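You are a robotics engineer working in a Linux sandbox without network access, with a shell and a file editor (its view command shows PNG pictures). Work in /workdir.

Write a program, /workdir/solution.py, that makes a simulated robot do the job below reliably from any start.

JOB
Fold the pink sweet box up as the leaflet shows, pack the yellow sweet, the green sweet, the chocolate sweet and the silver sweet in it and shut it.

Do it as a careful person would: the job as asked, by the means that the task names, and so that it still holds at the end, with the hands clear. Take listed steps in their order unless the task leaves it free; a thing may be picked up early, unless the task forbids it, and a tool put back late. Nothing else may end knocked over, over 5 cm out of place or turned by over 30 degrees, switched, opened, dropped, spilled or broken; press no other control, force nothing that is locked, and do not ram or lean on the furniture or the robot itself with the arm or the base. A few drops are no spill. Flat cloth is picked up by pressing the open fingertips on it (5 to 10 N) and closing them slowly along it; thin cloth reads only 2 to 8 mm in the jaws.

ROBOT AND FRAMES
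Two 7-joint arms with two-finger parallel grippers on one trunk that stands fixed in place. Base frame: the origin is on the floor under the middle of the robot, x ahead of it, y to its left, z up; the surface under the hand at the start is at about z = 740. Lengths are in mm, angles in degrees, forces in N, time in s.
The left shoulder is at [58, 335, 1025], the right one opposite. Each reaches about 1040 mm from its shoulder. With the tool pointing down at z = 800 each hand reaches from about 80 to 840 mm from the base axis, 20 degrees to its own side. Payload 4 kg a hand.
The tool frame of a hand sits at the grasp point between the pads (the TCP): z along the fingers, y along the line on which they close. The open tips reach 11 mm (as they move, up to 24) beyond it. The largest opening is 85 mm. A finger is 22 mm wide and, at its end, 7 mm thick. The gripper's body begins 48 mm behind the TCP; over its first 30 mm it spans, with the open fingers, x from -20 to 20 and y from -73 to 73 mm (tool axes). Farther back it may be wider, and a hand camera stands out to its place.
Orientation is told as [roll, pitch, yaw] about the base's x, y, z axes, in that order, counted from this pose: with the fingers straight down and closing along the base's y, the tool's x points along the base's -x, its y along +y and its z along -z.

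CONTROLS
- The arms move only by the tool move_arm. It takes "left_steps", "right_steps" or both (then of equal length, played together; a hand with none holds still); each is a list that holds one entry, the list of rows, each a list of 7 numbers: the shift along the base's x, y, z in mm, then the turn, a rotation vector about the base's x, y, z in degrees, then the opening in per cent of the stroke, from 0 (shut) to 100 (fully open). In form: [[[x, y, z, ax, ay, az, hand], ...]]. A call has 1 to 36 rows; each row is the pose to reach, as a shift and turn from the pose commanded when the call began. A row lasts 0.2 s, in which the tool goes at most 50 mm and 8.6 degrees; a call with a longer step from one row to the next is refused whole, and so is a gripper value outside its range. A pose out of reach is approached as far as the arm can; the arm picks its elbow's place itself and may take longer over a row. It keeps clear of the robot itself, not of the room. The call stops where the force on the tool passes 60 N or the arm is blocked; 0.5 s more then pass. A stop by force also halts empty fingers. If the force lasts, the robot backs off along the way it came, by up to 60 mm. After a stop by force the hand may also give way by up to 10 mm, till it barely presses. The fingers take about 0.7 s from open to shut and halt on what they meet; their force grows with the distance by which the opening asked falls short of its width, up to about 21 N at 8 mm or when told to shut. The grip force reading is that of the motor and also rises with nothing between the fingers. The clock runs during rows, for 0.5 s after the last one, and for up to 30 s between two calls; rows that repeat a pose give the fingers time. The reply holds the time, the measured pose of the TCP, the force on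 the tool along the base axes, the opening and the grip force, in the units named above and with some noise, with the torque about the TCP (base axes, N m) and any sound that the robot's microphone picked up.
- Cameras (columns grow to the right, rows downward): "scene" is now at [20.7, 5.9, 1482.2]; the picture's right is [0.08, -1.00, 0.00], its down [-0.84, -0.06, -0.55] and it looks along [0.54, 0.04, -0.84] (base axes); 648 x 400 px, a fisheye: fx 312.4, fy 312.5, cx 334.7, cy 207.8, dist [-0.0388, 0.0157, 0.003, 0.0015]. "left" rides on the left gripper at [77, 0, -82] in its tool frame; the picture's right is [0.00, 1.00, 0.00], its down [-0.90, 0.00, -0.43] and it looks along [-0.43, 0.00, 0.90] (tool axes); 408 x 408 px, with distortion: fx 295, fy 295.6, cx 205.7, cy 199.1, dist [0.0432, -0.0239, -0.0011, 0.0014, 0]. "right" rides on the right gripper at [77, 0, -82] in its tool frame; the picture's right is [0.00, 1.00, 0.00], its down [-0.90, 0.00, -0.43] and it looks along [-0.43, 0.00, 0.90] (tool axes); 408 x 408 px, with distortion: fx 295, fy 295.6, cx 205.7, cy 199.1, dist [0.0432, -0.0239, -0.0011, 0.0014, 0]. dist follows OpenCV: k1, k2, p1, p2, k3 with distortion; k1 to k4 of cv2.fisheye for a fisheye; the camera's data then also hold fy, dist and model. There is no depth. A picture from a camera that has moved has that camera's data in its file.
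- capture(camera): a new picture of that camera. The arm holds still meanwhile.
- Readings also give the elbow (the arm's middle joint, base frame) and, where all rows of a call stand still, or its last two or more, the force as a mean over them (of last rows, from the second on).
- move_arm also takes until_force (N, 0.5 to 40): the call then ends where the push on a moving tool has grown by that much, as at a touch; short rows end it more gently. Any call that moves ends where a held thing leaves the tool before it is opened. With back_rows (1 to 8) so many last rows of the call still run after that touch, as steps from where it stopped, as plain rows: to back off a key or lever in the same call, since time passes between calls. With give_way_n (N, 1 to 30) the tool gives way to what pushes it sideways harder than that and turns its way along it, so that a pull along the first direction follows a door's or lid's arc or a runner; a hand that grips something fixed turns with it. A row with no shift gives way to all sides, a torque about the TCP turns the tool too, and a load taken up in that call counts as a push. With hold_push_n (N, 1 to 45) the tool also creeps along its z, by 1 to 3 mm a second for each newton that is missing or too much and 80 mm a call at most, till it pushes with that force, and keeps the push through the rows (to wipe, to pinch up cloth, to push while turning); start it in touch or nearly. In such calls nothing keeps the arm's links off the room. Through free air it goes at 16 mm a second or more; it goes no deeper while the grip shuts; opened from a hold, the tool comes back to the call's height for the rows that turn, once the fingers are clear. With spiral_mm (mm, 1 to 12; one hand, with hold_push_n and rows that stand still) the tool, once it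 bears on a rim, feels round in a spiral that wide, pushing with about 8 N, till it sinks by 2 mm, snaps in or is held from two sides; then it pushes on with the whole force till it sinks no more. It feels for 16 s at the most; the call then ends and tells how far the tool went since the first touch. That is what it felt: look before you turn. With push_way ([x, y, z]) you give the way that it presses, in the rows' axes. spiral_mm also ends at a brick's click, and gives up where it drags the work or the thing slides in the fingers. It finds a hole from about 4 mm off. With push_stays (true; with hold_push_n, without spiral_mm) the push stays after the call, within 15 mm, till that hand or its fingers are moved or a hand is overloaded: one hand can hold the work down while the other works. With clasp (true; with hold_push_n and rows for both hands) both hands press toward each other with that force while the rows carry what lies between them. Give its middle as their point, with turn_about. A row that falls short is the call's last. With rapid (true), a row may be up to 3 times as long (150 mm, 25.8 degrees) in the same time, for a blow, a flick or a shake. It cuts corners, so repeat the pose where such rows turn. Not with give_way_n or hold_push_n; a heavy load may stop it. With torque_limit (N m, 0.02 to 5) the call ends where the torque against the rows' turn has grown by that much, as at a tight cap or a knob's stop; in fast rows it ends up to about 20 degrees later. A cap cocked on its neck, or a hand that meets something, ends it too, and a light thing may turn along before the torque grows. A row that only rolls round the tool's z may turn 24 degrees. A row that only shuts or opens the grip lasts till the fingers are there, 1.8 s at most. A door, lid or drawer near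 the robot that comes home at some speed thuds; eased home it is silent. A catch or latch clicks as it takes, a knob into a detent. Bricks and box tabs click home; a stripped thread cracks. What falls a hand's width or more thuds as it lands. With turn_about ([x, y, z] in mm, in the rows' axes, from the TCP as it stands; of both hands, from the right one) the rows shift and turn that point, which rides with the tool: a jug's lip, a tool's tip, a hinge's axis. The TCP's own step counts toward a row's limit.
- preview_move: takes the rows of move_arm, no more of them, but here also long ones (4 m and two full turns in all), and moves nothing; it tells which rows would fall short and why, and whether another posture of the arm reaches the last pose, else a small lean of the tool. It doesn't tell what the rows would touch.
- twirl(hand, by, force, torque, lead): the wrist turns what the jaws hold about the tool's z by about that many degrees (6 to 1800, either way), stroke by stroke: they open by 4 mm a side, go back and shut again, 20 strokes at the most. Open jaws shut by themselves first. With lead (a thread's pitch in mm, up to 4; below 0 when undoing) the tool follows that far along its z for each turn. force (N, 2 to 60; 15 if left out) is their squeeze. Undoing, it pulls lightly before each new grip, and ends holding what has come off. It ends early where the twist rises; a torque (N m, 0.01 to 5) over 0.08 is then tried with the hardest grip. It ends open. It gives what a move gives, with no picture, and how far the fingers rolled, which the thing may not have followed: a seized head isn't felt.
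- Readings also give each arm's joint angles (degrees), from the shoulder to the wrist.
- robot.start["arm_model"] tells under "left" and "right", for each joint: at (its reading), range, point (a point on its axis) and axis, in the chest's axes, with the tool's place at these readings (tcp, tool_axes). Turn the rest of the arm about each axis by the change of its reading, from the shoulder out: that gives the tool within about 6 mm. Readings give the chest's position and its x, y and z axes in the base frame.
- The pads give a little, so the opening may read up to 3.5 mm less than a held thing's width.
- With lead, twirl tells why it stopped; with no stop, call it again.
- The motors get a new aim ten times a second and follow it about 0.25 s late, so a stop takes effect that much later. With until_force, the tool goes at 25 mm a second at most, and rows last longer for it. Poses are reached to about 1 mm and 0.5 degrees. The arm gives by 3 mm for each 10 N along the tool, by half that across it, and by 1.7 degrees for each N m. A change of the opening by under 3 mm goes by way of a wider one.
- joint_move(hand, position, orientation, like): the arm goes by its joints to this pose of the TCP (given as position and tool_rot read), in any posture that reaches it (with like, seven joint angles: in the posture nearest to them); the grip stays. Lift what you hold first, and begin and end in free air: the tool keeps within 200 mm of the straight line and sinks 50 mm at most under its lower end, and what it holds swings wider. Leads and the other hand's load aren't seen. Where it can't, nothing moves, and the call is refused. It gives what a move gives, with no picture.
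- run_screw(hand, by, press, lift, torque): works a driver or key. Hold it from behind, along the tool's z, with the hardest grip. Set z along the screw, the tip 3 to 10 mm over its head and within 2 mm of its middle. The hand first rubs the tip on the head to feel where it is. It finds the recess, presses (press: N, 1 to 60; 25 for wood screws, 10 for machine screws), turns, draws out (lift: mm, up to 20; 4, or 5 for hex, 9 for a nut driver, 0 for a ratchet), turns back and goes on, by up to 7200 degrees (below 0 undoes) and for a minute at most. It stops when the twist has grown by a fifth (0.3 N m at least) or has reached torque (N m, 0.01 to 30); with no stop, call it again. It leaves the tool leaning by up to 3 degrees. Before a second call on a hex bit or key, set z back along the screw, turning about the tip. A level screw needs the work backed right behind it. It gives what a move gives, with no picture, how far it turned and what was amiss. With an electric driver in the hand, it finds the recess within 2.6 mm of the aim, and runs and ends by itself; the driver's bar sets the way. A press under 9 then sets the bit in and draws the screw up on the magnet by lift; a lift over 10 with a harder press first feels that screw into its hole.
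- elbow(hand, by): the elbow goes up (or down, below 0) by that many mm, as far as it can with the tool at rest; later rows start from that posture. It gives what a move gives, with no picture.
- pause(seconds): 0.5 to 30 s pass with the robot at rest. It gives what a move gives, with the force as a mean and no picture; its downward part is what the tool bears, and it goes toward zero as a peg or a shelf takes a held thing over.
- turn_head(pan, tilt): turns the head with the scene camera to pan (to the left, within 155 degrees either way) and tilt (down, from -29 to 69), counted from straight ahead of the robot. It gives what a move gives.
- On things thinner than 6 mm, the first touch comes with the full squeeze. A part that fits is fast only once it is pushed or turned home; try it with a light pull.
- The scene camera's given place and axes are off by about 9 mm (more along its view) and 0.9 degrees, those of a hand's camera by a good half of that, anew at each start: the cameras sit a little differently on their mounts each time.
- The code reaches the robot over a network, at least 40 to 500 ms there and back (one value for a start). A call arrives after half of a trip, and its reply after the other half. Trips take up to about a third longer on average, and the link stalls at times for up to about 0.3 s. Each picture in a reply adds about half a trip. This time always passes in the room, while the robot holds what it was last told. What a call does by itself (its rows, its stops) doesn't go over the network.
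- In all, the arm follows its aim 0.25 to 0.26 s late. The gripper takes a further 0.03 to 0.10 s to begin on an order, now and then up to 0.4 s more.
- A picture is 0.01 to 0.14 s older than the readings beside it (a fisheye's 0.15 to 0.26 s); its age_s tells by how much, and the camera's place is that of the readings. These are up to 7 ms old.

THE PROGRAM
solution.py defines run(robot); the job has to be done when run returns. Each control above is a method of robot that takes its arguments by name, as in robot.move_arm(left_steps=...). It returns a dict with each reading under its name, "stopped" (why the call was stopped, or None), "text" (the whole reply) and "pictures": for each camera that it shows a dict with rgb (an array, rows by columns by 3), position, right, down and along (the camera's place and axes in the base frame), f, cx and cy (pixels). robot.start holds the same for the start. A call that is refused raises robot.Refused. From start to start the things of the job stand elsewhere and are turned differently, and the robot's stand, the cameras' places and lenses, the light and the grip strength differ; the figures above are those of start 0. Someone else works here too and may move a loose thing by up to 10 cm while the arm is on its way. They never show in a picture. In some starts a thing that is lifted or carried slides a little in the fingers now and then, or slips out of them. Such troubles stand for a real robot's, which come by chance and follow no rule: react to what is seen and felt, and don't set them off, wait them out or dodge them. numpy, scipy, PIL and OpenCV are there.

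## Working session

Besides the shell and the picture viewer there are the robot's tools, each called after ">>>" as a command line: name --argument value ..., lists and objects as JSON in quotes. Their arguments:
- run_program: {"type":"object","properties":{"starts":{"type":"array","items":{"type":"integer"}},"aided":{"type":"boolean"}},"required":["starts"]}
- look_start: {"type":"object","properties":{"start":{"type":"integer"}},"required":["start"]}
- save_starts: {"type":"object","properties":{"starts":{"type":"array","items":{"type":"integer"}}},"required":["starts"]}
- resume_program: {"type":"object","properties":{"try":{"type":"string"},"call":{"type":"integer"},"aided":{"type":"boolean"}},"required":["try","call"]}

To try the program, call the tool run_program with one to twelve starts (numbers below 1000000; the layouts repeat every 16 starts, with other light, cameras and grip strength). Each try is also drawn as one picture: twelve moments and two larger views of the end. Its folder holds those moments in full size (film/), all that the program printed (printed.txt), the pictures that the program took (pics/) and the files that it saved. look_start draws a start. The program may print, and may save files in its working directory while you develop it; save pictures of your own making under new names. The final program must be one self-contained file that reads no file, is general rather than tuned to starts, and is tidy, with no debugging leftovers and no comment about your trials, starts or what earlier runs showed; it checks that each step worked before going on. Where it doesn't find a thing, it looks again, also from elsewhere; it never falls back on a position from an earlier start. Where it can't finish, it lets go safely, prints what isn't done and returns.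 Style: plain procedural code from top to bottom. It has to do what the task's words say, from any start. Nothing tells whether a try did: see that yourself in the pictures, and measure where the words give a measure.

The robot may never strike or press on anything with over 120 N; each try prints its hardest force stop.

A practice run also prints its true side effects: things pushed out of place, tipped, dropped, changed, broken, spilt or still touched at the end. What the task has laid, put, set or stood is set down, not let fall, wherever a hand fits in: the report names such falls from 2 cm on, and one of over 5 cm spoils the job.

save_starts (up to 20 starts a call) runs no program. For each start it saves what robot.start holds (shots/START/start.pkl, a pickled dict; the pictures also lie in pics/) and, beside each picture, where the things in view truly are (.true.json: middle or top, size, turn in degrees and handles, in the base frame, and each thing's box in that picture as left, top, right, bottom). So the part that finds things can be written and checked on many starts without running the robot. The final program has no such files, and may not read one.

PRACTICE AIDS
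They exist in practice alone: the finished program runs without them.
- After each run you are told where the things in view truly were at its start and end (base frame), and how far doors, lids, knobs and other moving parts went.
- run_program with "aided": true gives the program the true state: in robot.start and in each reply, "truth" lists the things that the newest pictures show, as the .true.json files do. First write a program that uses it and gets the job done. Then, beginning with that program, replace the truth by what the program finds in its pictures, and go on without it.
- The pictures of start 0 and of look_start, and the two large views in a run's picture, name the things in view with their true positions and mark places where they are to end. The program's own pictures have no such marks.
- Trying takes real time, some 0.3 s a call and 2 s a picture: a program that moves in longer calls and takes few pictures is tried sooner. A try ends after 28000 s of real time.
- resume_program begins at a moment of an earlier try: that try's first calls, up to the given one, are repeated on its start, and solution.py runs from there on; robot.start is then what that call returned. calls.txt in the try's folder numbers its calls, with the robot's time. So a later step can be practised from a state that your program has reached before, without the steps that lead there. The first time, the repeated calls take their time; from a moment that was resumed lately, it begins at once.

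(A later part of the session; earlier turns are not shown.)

```bash
cd /workdir; cat src/b_vision.py src/e_pack.py; cat src/debug.txt src/x2.txt; cat tmp/packed.py; cat tmp/s.sh
```

```text
# ---------------------------------------------------------------- pictures

def look(camera):
    """A new picture, with its colours told as differences from the table's wood."""
    view = dict(NOW['robot'].capture(camera=camera)['pictures'][camera], camera=camera)
    logs = np.log(cv2.GaussianBlur(view['rgb'].astype(np.float32), (0, 0), 0.7) + 4)
    colour = np.dstack([logs[..., 0] - logs[..., 1], logs[..., 2] - logs[..., 1], logs[..., 1]])
    red, blue, light = colour.transpose(2, 0, 1)
    brown = (red > 0.05) & (red < 0.6) & (blue < -0.18) & (blue > -0.7) & (light > 3.5)
    if brown.mean() > 0.1 or camera not in WOOD:
        WOOD[camera] = np.median(colour[brown], axis=0)
    view['colour'] = colour - WOOD[camera]
    red, blue, light = view['colour'].transpose(2, 0, 1)
    view['wood'] = (abs(red) < 0.15) & (blue < 0.17) & (blue > -0.3) & (light > -1.3)
    view['pink'] = (red > -0.07) & (red < 0.33) & (blue > 0.23) & (light > -1.0)
    view['blobs'] = cv2.connectedComponents(view['pink'].astype(np.uint8))[1]
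    return view


def project(view, points, mount=None):
    """Pixels of points that are given in the base frame."""
    mount = MOUNT.get(view['camera'], np.zeros(6)) if mount is None else mount
    axes = np.array([view['right'], view['down'], view['along']])
    seen = ((np.asarray(points, float) - view['position']) @ axes.T - mount[:3]) @ turn(*mount[3:])
    x, y, z = np.moveaxis(seen, -1, 0)
    k = view['dist']
    if view['model'] == 'fisheye':
        radius = np.hypot(x, y) + 1e-9
        t = np.arctan2(radius, z)
        scale = t * (1 + k[0] * t ** 2 + k[1] * t ** 4 + k[2] * t ** 6 + k[3] * t ** 8) / radius
        a, b = x * scale, y * scale
    else:
        x, y = x / np.maximum(z, 5), y / np.maximum(z, 5)
        r2 = np.minimum(x * x + y * y, 1.2)
        scale = 1 + k[0] * r2 + k[1] * r2 ** 2 + k[4] * r2 ** 3
        a = x * scale + 2 * k[2] * x * y + k[3] * (r2 + 2 * x * x)
        b = y * scale + 2 * k[3] * x * y + k[2] * (r2 + 2 * y * y)
    return np.stack([view['f'] * a + view['cx'], view['fy'] * b + view['cy']], axis=-1)


def sample(image, pixels, outside=0):
    """The image's values at these pixels."""
    pixels = np.clip(pixels, -1e4, 1e4).astype(np.float32)
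    return cv2.remap(image.astype(np.float32), pixels[..., 0], pixels[..., 1], cv2.INTER_LINEAR,
                     borderValue=(outside,) * 3)


def grid(xs, ys, z):
    x, y = np.meshgrid(xs, ys, indexing='ij')
    return np.dstack([x, y, np.full(x.shape, float(z))])


def silhouette(view, outlines):
    mask = np.zeros(view['wood'].shape, np.uint8)
    for pixels in outlines:
        cv2.fillPoly(mask, [np.clip(pixels * 8, -1e5, 1e5).round().astype(np.int32)], 1, shift=3)
    return mask


def edge_matches(view, faces, place, reach):
    """Points of the box's silhouette, the card-to-wood edge seen near each, and its normal."""
    outlines = [project(view, to_world(points, place)) for _, points in faces]
    mask = silhouette(view, outlines)
    sure = [i for i, (name, _) in enumerate(faces) if name not in UNSURE]
    rough = silhouette(view, [p for i, p in enumerate(outlines) if i not in sure])
    points = np.vstack([faces[i][1] for i in sure])
    pixels = np.vstack([outlines[i] for i in sure])
    before, after = (np.vstack([np.roll(outlines[i], k, axis=0) for i in sure]) for k in (1, -1))
    normal = (after - before)[:, ::-1] * [1, -1]
    normal /= np.linalg.norm(normal, axis=1, keepdims=True) + 1e-9
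    straight = abs(((pixels - before) * normal).sum(1)) < 0.1 * np.linalg.norm(pixels - before, axis=1)
    covered = sample(mask, pixels[:, None] + normal[:, None] * [[-2.0], [2.0]], 1) > 0.5
    normal[covered[:, 1]] *= -1
    steps = np.arange(-reach - 6, reach + 7)
    lines = pixels[:, None] + normal[:, None] * steps[:, None]
    pink, wood, blue = (sample(im, lines) for im in (view['pink'], view['wood'], view['colour'][..., 1]))
    usable = straight & (covered[:, 0] != covered[:, 1]) & (sample(rough, lines).max(1) == 0)
    matches = []
    for i in np.flatnonzero(usable):
        starts = 6 + np.flatnonzero((wood[i, 6:-6] >= 0.5) & (wood[i, 5:-7] < 0.5))
        starts = [j for j in starts if wood[i, j + 1:j + 5].min() > 0.5 and pink[i, j - 6:j].sum() > 1.5]
        if starts:
            j = min(starts, key=lambda j: abs(steps[j]))
            inside, outside = blue[i, j - 4:j - 2].mean(), blue[i, j + 2:j + 4].mean()
            if inside - outside > 0.15:
                share = np.clip((blue[i, j - 2:j + 2] - outside) / (inside - outside), 0, 1)
                edge = pixels[i] + normal[i] * (steps[j] - 2.5 + share.sum())
                matches.append([*points[i], *edge, *normal[i]])
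    return np.array(matches).reshape(-1, 7)


def fit_box(views, place, reaches=(12, 6, 4), calibrate=False):
    """The box's place that best explains its edges, and how many edge points agree with it.

    With calibrate, the errors of the cameras' mounts are measured along with it.
    """
    faces = box_faces(FOLDS)
    cameras = sorted({view['camera'] for view in views}) if calibrate else []
    values = np.concatenate([place] + [MOUNT.get(camera, np.zeros(6)) for camera in cameras])
    prior = np.r_[place, np.zeros(6 * len(cameras))]
    spread = np.r_[10, 10, 3, [6, 6, 6, 0.7, 0.7, 0.7] * len(cameras)]

    def misses(values, matches):
        mounts = dict(zip(cameras, values[3:].reshape(-1, 6)))
        parts = [(values - prior) / spread]
        for view, m in zip(views, matches):
            pixels = project(view, to_world(m[:, :3], values[:3]), mounts.get(view['camera']))
            parts.append(((pixels - m[:, 3:5]) * m[:, 5:]).sum(1))
        return np.concatenate(parts)

    for reach in reaches:
        matches = [edge_matches(view, faces, values[:3], reach if view['camera'] in HANDS else reach // 3 + 2)
                   for view in views]
        result = least_squares(misses, values, args=(matches,), loss='soft_l1', x_scale=spread)
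        values = result.x
        MOUNT.update(zip(cameras, values[3:].reshape(-1, 6)))
    return values[:3], int((abs(result.fun[len(values):]) < 2).sum())


def mismatch(views, place, folds):
    """Share of the box's area in these pictures that contradicts this place and these folds."""
    faces = box_faces(folds)
    wrong = area = 0
    for view in views:
        mask = silhouette(view, [project(view, to_world(points, place)) for _, points in faces]) > 0
        touched = np.bincount(view['blobs'][mask], minlength=view['blobs'].max() + 1) > 0
        pink = view['pink'] & touched[view['blobs']]
        wrong += (mask & view['wood']).sum() + (pink & ~mask).sum()
        area += (mask & (view['wood'] | pink)).sum()
    return (wrong + 1) / (area + 1)


def measure_fold(views, name, angles):
    """The one of these angles at which the pictures show this panel; it is kept in FOLDS."""
    FOLDS[name] = float(min(angles, key=lambda a: mismatch(views, NOW['place'], {**FOLDS, name: a})))
    return FOLDS[name]


def search_box(view, yaws):
    """The box's rough place from the scene picture alone, or None."""
    ground = grid(np.arange(100, 1000, 5), np.arange(-900, 700, 5), TABLE)
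    pink = sample(view['pink'] & (view['colour'][..., 2] > -0.3), project(view, ground)) > 0.5
    pink = cv2.morphologyEx(pink.astype(np.uint8), cv2.MORPH_OPEN, np.ones((5, 5), np.uint8))
    count, blobs, stats, _ = cv2.connectedComponentsWithStats(pink)
    if count < 2 or stats[1:, 4].max() < 300:
        return None
    middle = ground[blobs == 1 + stats[1:, 4].argmax()].mean(axis=0)
    points = np.vstack([p for _, p in box_faces(FOLDS)[::2]])[::6]
    vote = cv2.GaussianBlur(view['pink'].astype(np.float32) - view['wood'], (0, 0), 2)
    shifts = grid(np.arange(-100, 101, 10), np.arange(-100, 101, 10), 0).reshape(-1, 1, 3)
    guesses = []
    for yaw in yaws:
        turned = points @ turn(0, 0, yaw).T
        origins = shifts + middle - turned.mean(axis=0) * [1, 1, 0]
        scores = sample(vote, project(view, origins + turned)).mean(axis=1)
        guesses.append((scores.max(), *origins[scores.argmax(), 0, :2], yaw))
    best = max(guesses)
    rival = max((g for g in guesses if abs(wrap(g[3] - best[3])) > 90), default=best)
    places = [fit_box([view], np.array(g[1:]), (24, 12, 6))[0] for g in {best, rival}]
    place = min(places, key=lambda place: mismatch([view], place, FOLDS))
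    return place if mismatch([view], place, FOLDS) < 0.3 else None


def working_place(view):
    """A place for the box that both arms reach well and that has free table around it."""
    xs, ys = np.arange(0, 1100, 5), np.arange(-900, 700, 5)
    blank = silhouette(view, [project(view, to_world(points)) for _, points in box_faces(FOLDS)])
    free = view['wood'] | (cv2.dilate(blank, np.ones((5, 5), np.uint8)) > 0)
    free = (sample(free, project(view, grid(xs, ys, TABLE))) > 0.5).astype(np.uint8)
    free = cv2.morphologyEx(free, cv2.MORPH_CLOSE, np.ones((3, 3), np.uint8))
    room = 5 * (cv2.distanceTransform(free, cv2.DIST_L2, 5) - cv2.distanceTransform(1 - free, cv2.DIST_L2, 5))
    needed = along_outline([(-168, -260), (-168, 130), (-95, 215), (95, 215), (150, 130), (195, 40),
                            (195, -260), (60, -350), (-60, -350)], 15)
    origins = grid(np.arange(300, 700, 5), np.arange(-300, 50, 5), 0).reshape(-1, 3)[:, :2]
    cells = (origins[:, None] + needed - [xs[0], ys[0]]) / 5
    clear = np.minimum(sample(room, cells[..., ::-1]), 16)
    farthest = origins[:, None] + [[140, 80], [30, -35]]
    reach = np.linalg.norm(farthest - SHOULDERS['left'][:2], axis=2).max(axis=1)
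    score = (clear.min(axis=1) + clear.mean(axis=1) - 0.01 * np.maximum(reach - 660, 0) ** 2
             - 0.1 * np.linalg.norm(origins - [480, -170], axis=1))
    return np.r_[origins[score.argmax()], 0.0]


def sweet_pixels(view, colour):
    """The pixels that have a sweet's colour, that of its underside (cream) or that of the room (grey)."""
    red, blue, light = view['colour'].transpose(2, 0, 1)
    warm, dark = red + blue / 2, abs(light + 0.8) < 0.6
    return {'yellow': (blue < -0.3) & (red > -0.25) & (light > -0.5),
            'green': (red < -0.28) & (blue < 0.05) & (light > -0.5),
            'chocolate': (warm > 0.07) & (blue > 0.04) & (blue < 0.31) & (red + blue < 0.42) & dark,
            'silver': (red < -0.1) & (blue > 0.18) & (light > 0.1),
            'cream': (warm < -0.06) & (red > -0.28) & (abs(blue - 0.05) < 0.17) & (light > -0.1),
            'grey': (red < -0.14) & (blue > 0.22) & (light > -0.5) & (view['rgb'][..., 2] < 245)}[colour]


def match_shape(view, pixels, shape, middle, radius, taken):
    """How well (0 to 1), where (x, y) and at which turn these pixels show a shape near middle."""
    outline, yaws, (low, high), _ = shape
    cell = max(1, radius / 130)
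    steps = np.arange(-radius, radius, cell)
    ground = grid(middle[0] + steps, middle[1] + steps, TABLE + high)
    seen = project(view, ground)
    image = sample(pixels, seen)
    off_table = cv2.blur(sample(sweet_pixels(view, 'grey'), seen), (int(150 / cell),) * 2)
    free = off_table < (0.1 if radius > 200 else 0.3)
    for spot in taken:
        free &= np.linalg.norm(ground[..., :2] - spot[:2], axis=2) > 24
    to_camera = view['position'] - [*middle[:2], TABLE + low]
    half = int(48 / cell)
    best = (0.0, np.array(middle[:2]), 0)
    for yaw in yaws:
        top = np.array(outline) @ turn(0, 0, yaw)[:2, :2].T
        corners = np.vstack([top, top + (high - low) * to_camera[:2] / to_camera[2]])[:, ::-1] / cell + half
        inside = np.zeros((2 * half + 1,) * 2, np.uint8)
        cv2.fillConvexPoly(inside, cv2.convexHull((corners * 8).round().astype(np.int32)), 1, shift=3)
        around = (cv2.distanceTransform(1 - inside, cv2.DIST_L2, 5) < 9 / cell) & (inside == 0)
        score = free * cv2.filter2D(image, -1, inside / inside.sum() - around / around.sum())
        peak = np.unravel_index(score.argmax(), score.shape)
        if score[peak] > best[0]:
            best = (float(score[peak]), ground[peak][:2], yaw)
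    return best


def match_sweet(view, name, middle, radius):
    """Score, place, turn and shape of a sweet: the right way up, else upside down or on its edge."""
    taken = [to_world([*SLOTS[other], 0]) for other in PACKED if other != name]
    own = sweet_pixels(view, name)
    under = sweet_pixels(view, 'cream') if name in ('chocolate', 'silver') else own
    best = (*match_shape(view, own, SWEETS[name], middle, radius, taken), SWEETS[name])
    if best[0] < 0.7:
        for pixels, shape in ((under, SWEETS[name]), (np.maximum(0.5 * own, under), ON_EDGE)):
            score, spot, yaw = match_shape(view, pixels, shape, middle, radius, taken)
            if score - 0.1 > best[0]:
                best = (score - 0.1, spot, yaw, shape)
    return best


def best_grip(view, name, spot, yaw, shape, failed):
    """Bearing of the hand, width of the sweet and spare opening for the grip with the most room."""
    walls = np.vstack([along_outline(both_halves([(u, -v), (u, v)]), 3) for u, v in ((89, 67), (93, 78))])
    things = [NOW['place'][:2] + walls @ turn(0, 0, NOW['place'][2])[:2, :2].T]
    for other in SWEETS.keys() - {name}:
        score, place, turned, (outline, *_) = match_sweet(view, other, spot, 130)
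        if score > 0.45 and np.linalg.norm(place - spot) > 15:
            things.append(place + along_outline(outline, 3) @ turn(0, 0, turned)[:2, :2].T)
    things = np.vstack(things) - spot

    def merit(grip):
        bearing, width, spare = grip
        x, y = abs(things @ turn(0, 0, bearing)[:2, :2]).T
        room = np.maximum(x - HALF_FINGER, y - (width + spare) / 2 - 7).min()
        failures = sum(abs(wrap(bearing - other, 180)) < 25 for other in failed)
        return min(room, 4) + min(room, 0) + spare / 6 - abs(bearing - 80) / 60 - width / 8 - 1.5 * failures

    grips = [(45 + wrap(yaw + a - 45, 180), width, spare) for a, width in shape[3] for spare in (8, 11, 15)]
    return max(grips, key=merit)


# ---------------------------------------------------------------- packing

def hover(spot, height, bearing, opening):
    """Bring the left hand over a spot, in a posture that keeps its elbow in, away from the room's wall."""
    go('left', (*AIM['left'][:2], opening))
    go_by_joints('left', world_pose([*spot[:2], TABLE + height], bearing, opening),
                 [30, 20, 18, 110, -5, 55, float(-8 - bearing)])


def look_down(spot, height=150, bearing=90):
    hover(spot, height, bearing, 100)
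    return look('left')


def find_sweet(name, hint):
    """A close picture of a sweet and its place, turn and shape: near the hint, else after a wider look."""
    for lookout in (((480, 250), 330, 90), ((480, -120), 330, 90), ((480, 220), 330, -80), None):
        if hint is not None:
            view = look_down(hint)
            score, *found = match_sweet(view, name, hint, 130)
            if score > 0.5:
                return view, *found
        if lookout:
            score, hint, *_ = match_sweet(look_down(*lookout), name, (500, 100), 400)
            hint = hint if score > 0.4 else None
    raise Failed('the %s sweet was not found' % name)


def pick_sweet(name, spot, bearing, width, spare):
    """Grip a sweet and carry it low to the box, then up; False if it isn't in the fingers afterwards."""
    def over(height):
        return world_pose([*spot, TABLE + height], bearing, (width + spare) / 0.85)

    hover(spot, 130, bearing, (width + spare) / 0.85)
    go('left', over(70))
    if go('left', over(30), 5, hold=1, until_force=5):
        return False
    if max(abs(to_box([*spot, TABLE])[:2])) > 130:
        score, seen, *_ = match_sweet(look('left'), name, spot, 60)
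        if score < 0.35 or np.linalg.norm(seen - spot) > 8:
            return False
        spot = (spot + seen) / 2
    if go('left', [over(27), over(9)], 5, until_force=5):
        if tip('left')[2] > 15:
            return False
        go('left', shifted('left', dz=4), 5)
    go('left', (*AIM['left'][:2], (width - 7) / 0.85), hold=3)
    NOW['carrying'] = True
    if tip('left')[1] < 135:
        return carry(shifted('left', dz=64))
    return carry([shifted('left', dz=28)] + [pose(0, 135, z, 90, 0, AIM['left'][2]) for z in (36, 72)])


def carry(path):
    """Move the left hand with its sweet; False if the sweet is not or no longer in the fingers."""
    try:
        go('left', path, 30)
    except Failed:
        if 'left the tool' not in READ['text']:
            raise
        NOW['carrying'] = False
    if READ['left_gripper_width'] < AIM['left'][2] * 0.85 + 1.5:
        NOW['carrying'] = False
    return NOW['carrying']


def lower():
    """Lower the sweet till it rests on something; False if it slipped out before."""
    go('left', shifted('left', dz=-tip('left')[2]), 5, until_force=3)
    return 'left the tool' not in READ['text']


def release():
    """Open the fingers a little and lift them off the sweet."""
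    NOW['carrying'] = False
    go('left', (*AIM['left'][:2], min(100, READ['left_gripper_width'] / 0.85 + 15)), hold=2)
    go('left', shifted('left', dz=100), 25)


def place_sweet(name):
    """Set the held sweet down in its slot; False if it slipped out on the way."""
    def over_slot():
        return carry(pose(*SLOTS[name], 72, 90, 0, AIM['left'][2]))

    for _ in range(3):
        if not over_slot():
            return False
        locate('left')
        if not (over_slot() and lower()):
            NOW['carrying'] = False
            return False
        if tip('left')[2] < 35:
            release()
            return True
    raise Failed('something is in the way of the %s sweet' % name)


def missing_in_box(names):
    """Those of these sweets that neither the hand's camera nor the scene camera shows inside the box."""
    def shown(view, name):
        score, spot, *_ = match_sweet(view, name, NOW['place'], 130)
        u, v, _ = to_box([*spot, TABLE])
        return score > 0.45 and abs(u) < 72 and abs(v + 2) < 54

    view = look_down(NOW['place'])
    missing = [name for name in names if not shown(view, name)]
    if missing:
        hover(to_world([0, 150, 0]), 200, 90, 100)
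        view = look('scene')
    return [name for name in missing if not shown(view, name)]


def pack_sweet(name):
    """Bring a sweet to its slot; one that slips out on the way is picked up again wherever it lies."""
    hint, failed = None, []
    for attempt in range(8):
        view, spot, yaw, shape = find_sweet(name, hint)
        grip = best_grip(view, name, spot, yaw, shape, failed)
        if not pick_sweet(name, spot, *grip):
            failed.append(grip[0])
        elif place_sweet(name) and not missing_in_box([name]):
            PACKED.append(name)
            return
        hint = to_world(tip('left')) if attempt % 3 < 2 else None
        go('left', shifted('left', dz=max(5, 120 - tip('left')[2])), 25)


def pack_sweets():
    for name in SWEETS:
        if name not in PACKED:
            pack_sweet(name)
    missing = missing_in_box(SWEETS)
    if missing:
        PACKED[:] = [name for name in SWEETS if name not in missing]
        raise Failed('the %s sweet could not be packed' % ' and the '.join(missing))




# ======== development logging
import time as _time
np.set_printoptions(suppress=True,precision=1,linewidth=200)
class _Stop(Exception): pass
_T={}; _L=open('log.txt','w'); _SEEN=[]
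def log(*a):
    print('%4.0f'%READ.get('time_s',0),*a,file=_L,flush=True)
def _take(r):
    if 'truth' in r:
        t=r['truth']; t=t['things'] if isinstance(t,dict) else t
        _SEEN[:]=[x['name'] for x in t]
        for x in t: _T[x['name']]=x
def _angles():
    return ' '.join(f"{''.join(w[0] for w in n[15:].split())}={t['now']:.0f}" for n,t in sorted(_T.items()) if 'now' in t and n in _SEEN and abs(t['now'])>1.5)
def _err():
    b=_T.get('pink sweet box')
    return b and 'place' in NOW and NOW['place']-[*b['centre'][:2],wrap(b['yaw']+180)]
class _Robot:
    def __init__(s,r): s.r=r; s.start=r.start; s.Refused=r.Refused; s.n=0; s.j7={'left':0,'right':0}; _take(r.start)
    def __getattr__(s,name):
        def call(**k):
            r=getattr(s.r,name)(**k); s.n+=1; _take(r)
            if name!='capture':
                extra=[l for l in r['text'].split('\n') if l and not l.startswith(('time_s','left_','right_','chest','head','left joints','right joints')) and 'as much as was asked' not in l and 'so far' not in l]
                if extra and not ('until_force' in k and len(extra)==1 and 'left the' not in extra[0] and 'blocked' not in extra[0]): log('   ! call',s.n,name,extra)
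                for h in HANDS: s.j7[h]=max(s.j7[h],abs(r[h+'_joint angles'][6]))
                s.j7['el']=max(s.j7.get('el',0),r['left_elbow'][1])
            return r
        return call
def _wrap(name,after):
    f=globals()[name]
    def g(*a,**k):
        r=f(*a,**k); after(r,*a,**k); return r
    globals()[name]=g
def _hand(h): return f"{h[0]} tip {tip(h)} F {force(h)}"
def _stage(n):
    def f(r,*a,**k):
        R=NOW['robot']; log('==',n,'call',R.n,'j7',R.j7,_angles()); R.j7={'left':0,'right':0}
    _wrap(n,f)
_wrap('survey',lambda r:log('survey',NOW['place'],'err',_err(),'home',NOW['home'],{c:list(np.round(m,1).tolist()) for c,m in MOUNT.items()}))
_wrap('locate',lambda r,*c:log(' locate',NOW['robot'].n,c,'moved %.1f'%r[1],'err',_err(),'mis',[round(float(mismatch([v],NOW['place'],FOLDS)),2) for v in r[0]]))
_wrap('meet_edge',lambda r,h,hinge,way,L,*a:log('  edge',hinge,'off %.1f'%((tip(h)[:2]-hinge)@way-HALF_FINGER-L),_hand(h)))
_wrap('press_down',lambda r,h,*a:log('  press',r,_hand(h)))
def _sw(n): t=_T.get(n+' sweet'); return t and (np.array(t['centre']),t['yaw'],t.get('tilt'))
_wrap('match_sweet',lambda r,v,n,m,rad:n==_CUR[-1] and log('  match',NOW['robot'].n,v['camera'],n,rad,'%.2f'%r[0],'yaw',r[2],'EDGE'*(r[3] is ON_EDGE),'err',_sw(n) and r[1]-_sw(n)[0][:2]))
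_CUR=['']
_ps=pack_sweet
def pack_sweet(n): _CUR.append(n); return _ps(n)
_wrap('pick_sweet',lambda r,n,*a:log('  picked',n,r,a[1:],'w',READ['left_gripper_width'],'f',READ['left_gripper_force'],_hand('left'),_sw(n)))
_wrap('pack_sweet',lambda r,n:log('  packed',n,to_box(_sw(n)[0]),_sw(n)[1:]))
_M=[]
_wrap('measure_fold',lambda r,v,n,a:_M.append([round(float(mismatch(v,NOW['place'],{**FOLDS,n:x})),3) for x in a][:8]))
_wrap('inspect',lambda r,h,n,a:log('  inspect',n,'%.0f'%r,_M[-1],'err',_err(),_angles()))
_wrap('measure_lid',lambda r:log('  lid',r,_angles(),_err()))
for _n in ('slide_blank','fold_far_side','fold_near_side','fold_front','fold_back_ears','crease_lid','raise_back_wall','pack_sweets','shut_lid'): _stage(_n)
_lg=let_go
def let_go():
    import traceback; log('FAILED',[f.name for f in traceback.extract_tb(__import__('sys').exc_info()[2]) if f.name!='g'],__import__('sys').exc_info()[1]); _lg()
_run=run
def run(robot):
    try: _run(_Robot(robot))
    except (Failed,_Stop) as e: log('FAILED',e); print('FAILED',e)
    finally:
        if 'robot' in NOW: look('scene'); log('END',_angles(),_err())
_V=[]
def _after_move(r,*a,**k):
    if _V: log('     .',NOW['robot'].n,' | '.join(_hand(h)+' w%.1f'%READ[h+'_gripper_width'] for h in HANDS if h in k),_angles(),'STOP' if r else '')
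_wrap('move',_after_move)
def _verbose(name):
    f=globals()[name]
    def g(*a,**k):
        _V.append(1)
        try: return f(*a,**k)
        finally: _V.pop()
    globals()[name]=g
def _stop_after(name):
    def f(*a,**k): raise _Stop('stop after '+name)
    _wrap(name,f)
def _restore(robot,mount,folds):
    NOW['robot']=robot; READ.update(robot.start)
    b=_T['pink sweet box']; NOW['place']=np.array([*b['centre'][:2],wrap(b['yaw']+180)])
    for h in HANDS: AIM[h]=(*measured(h),READ[h+'_gripper_width']/.85)
    MOUNT.update({c:np.array(m) for c,m in mount.items()}); FOLDS.update(folds); UNSURE.update(('back','lid','flap','near wing','far wing','near back ear','far back ear'))
_TUB={'front':90,'top':87,'inner':93,'back':24,'flap':51,**{e+' '+n:a for e in ENDS for n,a in (('side',90),('front ear',90),('back ear',81),('wing',93))}}

_IN=[]; _CNT={}
_PLANS=[{'fold_side':4,'turn_ear':2,'roll_front_wall':3,'crease_lid':17,'raise_back_wall':10,'place_sweet':2,'tuck_flap':3},
        {'slide_blank':4,'fold_near_side':13,'lift_front_wall':5,'pinch_front_wall':3,'fold_back_ears':8,'pick_sweet':5,'push_lid_over':9}]
def _mark(name):
    f=globals()[name]
    def g(*a,**k):
        _IN.append(name)
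        try: return f(*a,**k)
        finally: _IN.pop()
    globals()[name]=g
for _n in {*_PLANS[0],*_PLANS[1]}: _mark(_n)
def _inject(r,*a,**k):
    plan=_PLANS[int(NOW['robot'].start['left_position'][2]*10)%2 if 0 else _WHICH[0]]
    for n in _IN:
        _CNT[n]=_CNT.get(n,0)+1
        if _CNT[n]==plan.get(n): log('  INJECT',n,_angles()); raise Failed('injected in '+n)
_wrap('move',_inject)
_WHICH=[0]
_wrap('survey',lambda r:_WHICH.__setitem__(0,int(NOW['place'][0]>550)))
import sys,glob,cv2,numpy as np,os
run=sys.argv[1]; tiles=[]
for s in sys.argv[2:]:
    fs=sorted(glob.glob(f'/workdir/runs/{run}_start{s}/pics/*.png'))
    names=[os.path.basename(f)[:-4].split('_')[-1] for f in fs]
    i=max(k for k in range(len(fs)) if names[k-1:k+4]==['left','left','scene','left','right'])
    a=cv2.imread(fs[i])[40:340,54:354]
    t=cv2.resize(a,(300,300))
    cv2.putText(t,f'{s} pics={len(fs)} after={len(fs)-i-1}',(5,20),0,0.6,(255,0,0),2); tiles.append(t)
while len(tiles)%4: tiles.append(tiles[0]*0)
cv2.imwrite('/workdir/tmp/a.png',np.vstack([np.hstack(tiles[i:i+4]) for i in range(0,len(tiles),4)]))
#!/bin/bash
# s.sh RUN starts...: only the unusual lines of each log
r=$1; shift
for s in "$@"; do echo "--- $s"; python3 - /workdir/runs/${r}_start$s/log.txt <<'P'
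import sys,re
L=open(sys.argv[1]).read().split('\n'); seen={}; mx=0; el=0
for i,l in enumerate(L):
    l=re.sub(r' +',' ',l).replace('np.float64','').replace('array','')
    show=False
    m=re.search(r'inspect ([a-z ]+?) (-?\d+) ',l)
    if m:
        seen[m[1]]=seen.get(m[1],0)+1
        good={'far side':[89],'near side':[89],'top':[79],'front':[22,25,90],'far wing':[93],'near wing':[93],'flap':[51],'back':[20,24,28,32]}.get(m[1],[81])
        show=int(m[2]) not in good
    if '! call' in l and 'click' not in l and 'left the tool' not in l: show=True
    if 'picked' in l and ('False' in l or seen.get(l.split()[2])): show=True
    if 'picked' in l: seen[l.split()[2]]=1
    if 'press False' in l or 'FAILED' in l or ' lid (' in l or 'END' in l or 'survey' in l: show=True
    m=re.search(r'moved ([\d.]+)',l)
    if m and float(m[1])>8: show=True
    m=re.search(r"'el': ([\d.]+)",l)
    if m and 'slide' not in l: el=max(el,float(m[1]))
    if show: print(l[:170] if 'survey' not in l else l[:l.index('{')])
print('elbow',el)
P
done
```

```bash
cd /workdir; ls runs/089_start1 runs/089_start31; grep -n -i -E "stop|FAULT|fail|shut_lid|measure_lid|push_lid|tuck|press_lid|seat" runs/089_start1/log.txt | tail -50 | cut -c1-220; echo; grep -n -i -E "stop|FAULT|fail|shut_lid|measure_lid|push_lid|tuck|press_lid|seat" runs/089_start31/log.txt | tail -40 | cut -c1-220
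```

```text
runs/089_start1:
calls.txt
film
film.png
log.txt
pics
printed.txt
solution.py

runs/089_start31:
calls.txt
film
film.png
log.txt
pics
printed.txt
solution.py
4:  62 FAILED ['persist', 'slide_blank', '_inject'] injected in slide_blank
19: 157 FAILED ['persist', 'fold_near_side', 'go', '_inject'] injected in fold_near_side
33: 250 FAILED ['persist', 'fold_front', 'lift_front_wall', 'go', '_inject'] injected in lift_front_wall
41: 305 FAILED ['persist', 'fold_front', 'lock_front_wall', 'pinch_front_wall', 'go', '_inject'] injected in pinch_front_wall
54: 404 FAILED ['persist', 'fold_back_ears', 'turn_ear', 'go', '_inject'] injected in fold_back_ears
80: 590 FAILED ['persist', 'pack_sweets', 'pack_sweet', 'pack_sweet', 'pick_sweet', 'go', '_inject'] injected in pick_sweet
118: 814   INJECT push_lid_over bw=90 fw=89 iw=91 l=63 lf=52 rbe=90 rfe=90 rlw=90 rs=89 wt=88
119: 814 FAILED ['persist', 'shut_lid', 'push_lid_over', 'go', '_inject'] injected in push_lid_over
124: 877    ! call 482 move_arm ['stopped in row 7 (left hand): the held thing left the tool; the commanded pose is now the measured one']
126: 904    ! call 493 move_arm ['stopped in row 11 (left hand): the force on the tool passed its limit at 63 N (the readings are from after the stop); the commanded pose is now the measured one']
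127: 907 FAILED ['persist', 'shut_lid', 'seat_lid', 'go', 'move'] a move was stopped (stopped in row 11 (left hand): the force on the tool passed its limit at 63 N (the readings are from after the stop); the commanded po
129: 922    ! call 502 move_arm ['stopped in row 11 (left hand): the force on the tool passed its limit at 65 N (the readings are from after the stop); the commanded pose is now the measured one']
130: 925 FAILED ['persist', 'shut_lid', 'seat_lid', 'go', 'move'] a move was stopped (stopped in row 11 (left hand): the force on the tool passed its limit at 65 N (the readings are from after the stop); the commanded po

10:  92 FAILED ['persist', 'fold_far_side', 'fold_side', 'crease', 'go', '_inject'] injected in fold_side
28: 206 FAILED ['persist', 'fold_front', 'turn_ear', 'go', '_inject'] injected in turn_ear
40: 302 FAILED ['persist', 'fold_front', 'lock_front_wall', 'roll_front_wall', 'go', '_inject'] injected in roll_front_wall
41: 302    ! call 152 move_arm ['stopped in row 4 (left hand): the held thing left the tool; the commanded pose is now the measured one']
61: 453 FAILED ['persist', 'crease_lid', 'crease', 'meet_edge', 'go', '_inject'] injected in crease_lid
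75: 556 FAILED ['persist', 'raise_back_wall', 'go', '_inject'] injected in raise_back_wall
92: 670 FAILED ['persist', 'pack_sweets', 'pack_sweet', 'pack_sweet', 'place_sweet', 'over_slot', 'carry', 'go', '_inject'] injected in place_sweet
126: 898   INJECT tuck_flap bw=90 fw=89 iw=90 lbe=90 llw=94 l=63 lf=106 rbe=90 rlw=89 wt=89
127: 898 FAILED ['persist', 'shut_lid', 'tuck_flap', '_inject'] injected in tuck_flap
136: 996    ! call 530 move_arm ['stopped in row 10 (right hand): the force on the tool passed its limit at 73 N (the readings are from after the stop); the commanded pose is now the measured one']
137: 998 FAILED ['persist', 'shut_lid', 'push_lid_over', 'go', 'move'] a move was stopped (stopped in row 10 (right hand): the force on the tool passed its limit at 73 N (the readings are from after the stop); the comman
138: 998    ! call 531 move_arm ['the left upper arm leant on something, up to 24 N', 'stopped in row 8 (left hand): the arm was blocked (upper arm on something outside); the commanded pose is now the measured one']
146:1029    ! call 548 move_arm ['stopped in row 9 (right hand): the force on the tool passed its limit at 77 N (the readings are from after the stop); the commanded pose is now the measured one']
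147:1032 FAILED ['persist', 'shut_lid', 'push_lid_over', 'go', 'move'] a move was stopped (stopped in row 9 (right hand): the force on the tool passed its limit at 77 N (the readings are from after the stop); the command
148:1032    ! call 549 move_arm ['the left upper arm leant on something, up to 61 N', 'stopped in row 7 (left hand): the arm was blocked (upper arm on something outside); the commanded pose is now the measured one']
```

```bash
cd /workdir; sed -n '114,140p' runs/089_start1/log.txt | cut -c1-230; echo; sed -n '122,160p' runs/089_start31/log.txt | cut -c1-230
```

```text
 777   lid (18, 12, np.float64(0.060039085118702956)) fw=89 iw=92 lfe=90 llw=94 lf=53 rfe=90 rlw=90 rs=89 wt=88 [-0.   2.4 -0.1]
 789  locate 437 ('left',) moved 0.6 err [-0.1  2.7 -0. ] mis [0.05, 0.07]
 795   press True l tip [ 0.3 76.8 49.3] F [ 0.5  4.6 14.2]
 795  locate 443 ('left', 'right') moved 1.1 err [-0.1  2.9 -0.1] mis [0.05, 0.07, 0.31]
 814   INJECT push_lid_over bw=90 fw=89 iw=91 l=63 lf=52 rbe=90 rfe=90 rlw=90 rs=89 wt=88
 814 FAILED ['persist', 'shut_lid', 'push_lid_over', 'go', '_inject'] injected in push_lid_over
 824   lid (48, 36, np.float64(0.04733224445351844)) fw=89 lbe=86 llw=94 ls=89 l=35 lf=53 rbe=86 rlw=90 rs=89 wt=88 [ 0.1  3.  -0.1]
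 836  locate 460 ('left',) moved 1.5 err [0.2 1.9 0. ] mis [0.05, 0.14]
 842   press True l tip [ 0.8 76.9 50. ] F [ 0.3  4.8 16.5]
 842  locate 466 ('left', 'right') moved 1.0 err [-0.1  2.9 -0.2] mis [0.06, 0.07, 0.25]
 877    ! call 482 move_arm ['stopped in row 7 (left hand): the held thing left the tool; the commanded pose is now the measured one']
 895   lid (88, 78, np.float64(0.05911885699119742)) bw=86 fw=89 llw=93 ls=90 l=78 lf=90 rlw=90 rs=90 wt=95 [0.4 2.3 0.1]
 904    ! call 493 move_arm ['stopped in row 11 (left hand): the force on the tool passed its limit at 63 N (the readings are from after the stop); the commanded pose is now the measured one']
 907 FAILED ['persist', 'shut_lid', 'seat_lid', 'go', 'move'] a move was stopped (stopped in row 11 (left hand): the force on the tool passed its limit at 63 N (the readings are from after the stop); the commanded pose is now the 
 912   lid (88, 74, np.float64(0.06083606330457251)) bw=86 fw=89 iw=84 llw=93 ls=90 l=78 lf=90 rlw=90 rs=90 wt=95 [0.9 3.4 1.5]
 922    ! call 502 move_arm ['stopped in row 11 (left hand): the force on the tool passed its limit at 65 N (the readings are from after the stop); the commanded pose is now the measured one']
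 925 FAILED ['persist', 'shut_lid', 'seat_lid', 'go', 'move'] a move was stopped (stopped in row 11 (left hand): the force on the tool passed its limit at 65 N (the readings are from after the stop); the commanded pose is now the 
 929 END bw=86 fw=89 iw=84 llw=92 ls=90 l=78 lf=90 rlw=90 rs=90 wt=95 [-1.1  7.4  1.5]

 850   lid (24, 4, np.float64(0.054438500834207676)) fw=89 iw=91 lfe=90 llw=94 ls=89 l=-2 lf=90 rfe=90 rlw=89 wt=88 [ 0.6  1.2 -0. ]
 862  locate 464 ('left',) moved 2.9 err [ 1.1 -0.7 -0.4] mis [0.1, 0.03]
 868   press True l tip [ 1.4 76.5 53.7] F [ 0.1  5.1 13.7]
 868  locate 470 ('left', 'right') moved 2.3 err [ 0.3 -0.1  0.1] mis [0.09, 0.05, 0.22]
 898   INJECT tuck_flap bw=90 fw=89 iw=90 lbe=90 llw=94 l=63 lf=106 rbe=90 rlw=89 wt=89
 898 FAILED ['persist', 'shut_lid', 'tuck_flap', '_inject'] injected in tuck_flap
 908   lid (48, 36, np.float64(0.055961947935984614)) fw=89 lbe=86 llw=94 ls=89 l=35 lf=90 rbe=86 rlw=89 rs=89 wt=89 [0.1 0.6 0.1]
 919  locate 491 ('left',) moved 1.8 err [ 0.4 -0.9  0. ] mis [0.06, 0.07]
 925   press True l tip [-0.6 74.7 54.3] F [ 0.5  5.1 16.5]
 925  locate 497 ('left', 'right') moved 2.6 err [-0.7  1.1  0.5] mis [0.05, 0.05, 0.28]
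 973   lid (42, 60, np.float64(0.07295131985590834)) fw=89 lbe=87 llw=94 ls=89 l=53 lf=90 rbe=87 rlw=89 rs=89 wt=89 [-0.7  0.2 -0. ]
 984  locate 522 ('left',) moved 1.4 err [-0.3 -0.8  0.1] mis [0.09, 0.06]
 991   press True l tip [-0.  74.7 54.1] F [ 1.4  4.8 16.1]
 991  locate 528 ('left', 'right') moved 1.1 err [-1.4  0.1  0.1] mis [0.09, 0.05, 0.28]
 996    ! call 530 move_arm ['stopped in row 10 (right hand): the force on the tool passed its limit at 73 N (the readings are from after the stop); the commanded pose is now the measured one']
 998 FAILED ['persist', 'shut_lid', 'push_lid_over', 'go', 'move'] a move was stopped (stopped in row 10 (right hand): the force on the tool passed its limit at 73 N (the readings are from after the stop); the commanded pose is no
 998    ! call 531 move_arm ['the left upper arm leant on something, up to 24 N', 'stopped in row 8 (left hand): the arm was blocked (upper arm on something outside); the commanded pose is now the measured one']
1001    ! call 532 move_arm ['the left upper arm leant on something, up to 12 N']
1004    ! call 533 joint_move ['the left upper arm leant on something, up to 11 N']
1005    ! call 534 move_arm ['the left upper arm leant on something, up to 11 N']
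1007   lid (48, 60, np.float64(0.06825931839236789)) fw=89 iw=89 llw=94 ls=89 l=55 lf=90 rbe=87 rlw=89 rs=90 wt=90 [ 0.   1.4 -0.4]
1018  locate 540 ('left',) moved 0.4 err [-0.2  1.1 -0.4] mis [0.06, 0.07]
1024   press True l tip [ 0.  75.6 52.4] F [ 1.2  5.2 16.1]
1024  locate 546 ('left', 'right') moved 0.7 err [-0.5  1.3 -0.2] mis [0.07, 0.06, 0.27]
1029    ! call 548 move_arm ['stopped in row 9 (right hand): the force on the tool passed its limit at 77 N (the readings are from after the stop); the commanded pose is now the measured one']
1032 FAILED ['persist', 'shut_lid', 'push_lid_over', 'go', 'move'] a move was stopped (stopped in row 9 (right hand): the force on the tool passed its limit at 77 N (the readings are from after the stop); the commanded pose is now
1032    ! call 549 move_arm ['the left upper arm leant on something, up to 61 N', 'stopped in row 7 (left hand): the arm was blocked (upper arm on something outside); the commanded pose is now the measured one']
1034    ! call 550 move_arm ['the left upper arm leant on something, up to 12 N']
1036    ! call 551 joint_move ['the left upper arm leant on something, up to 10 N']
1037 END fw=89 iw=88 llw=93 ls=89 l=55 lf=90 rbe=87 rlw=89 rs=89 wt=91 [ -0.5 -14.7   6.8]
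```

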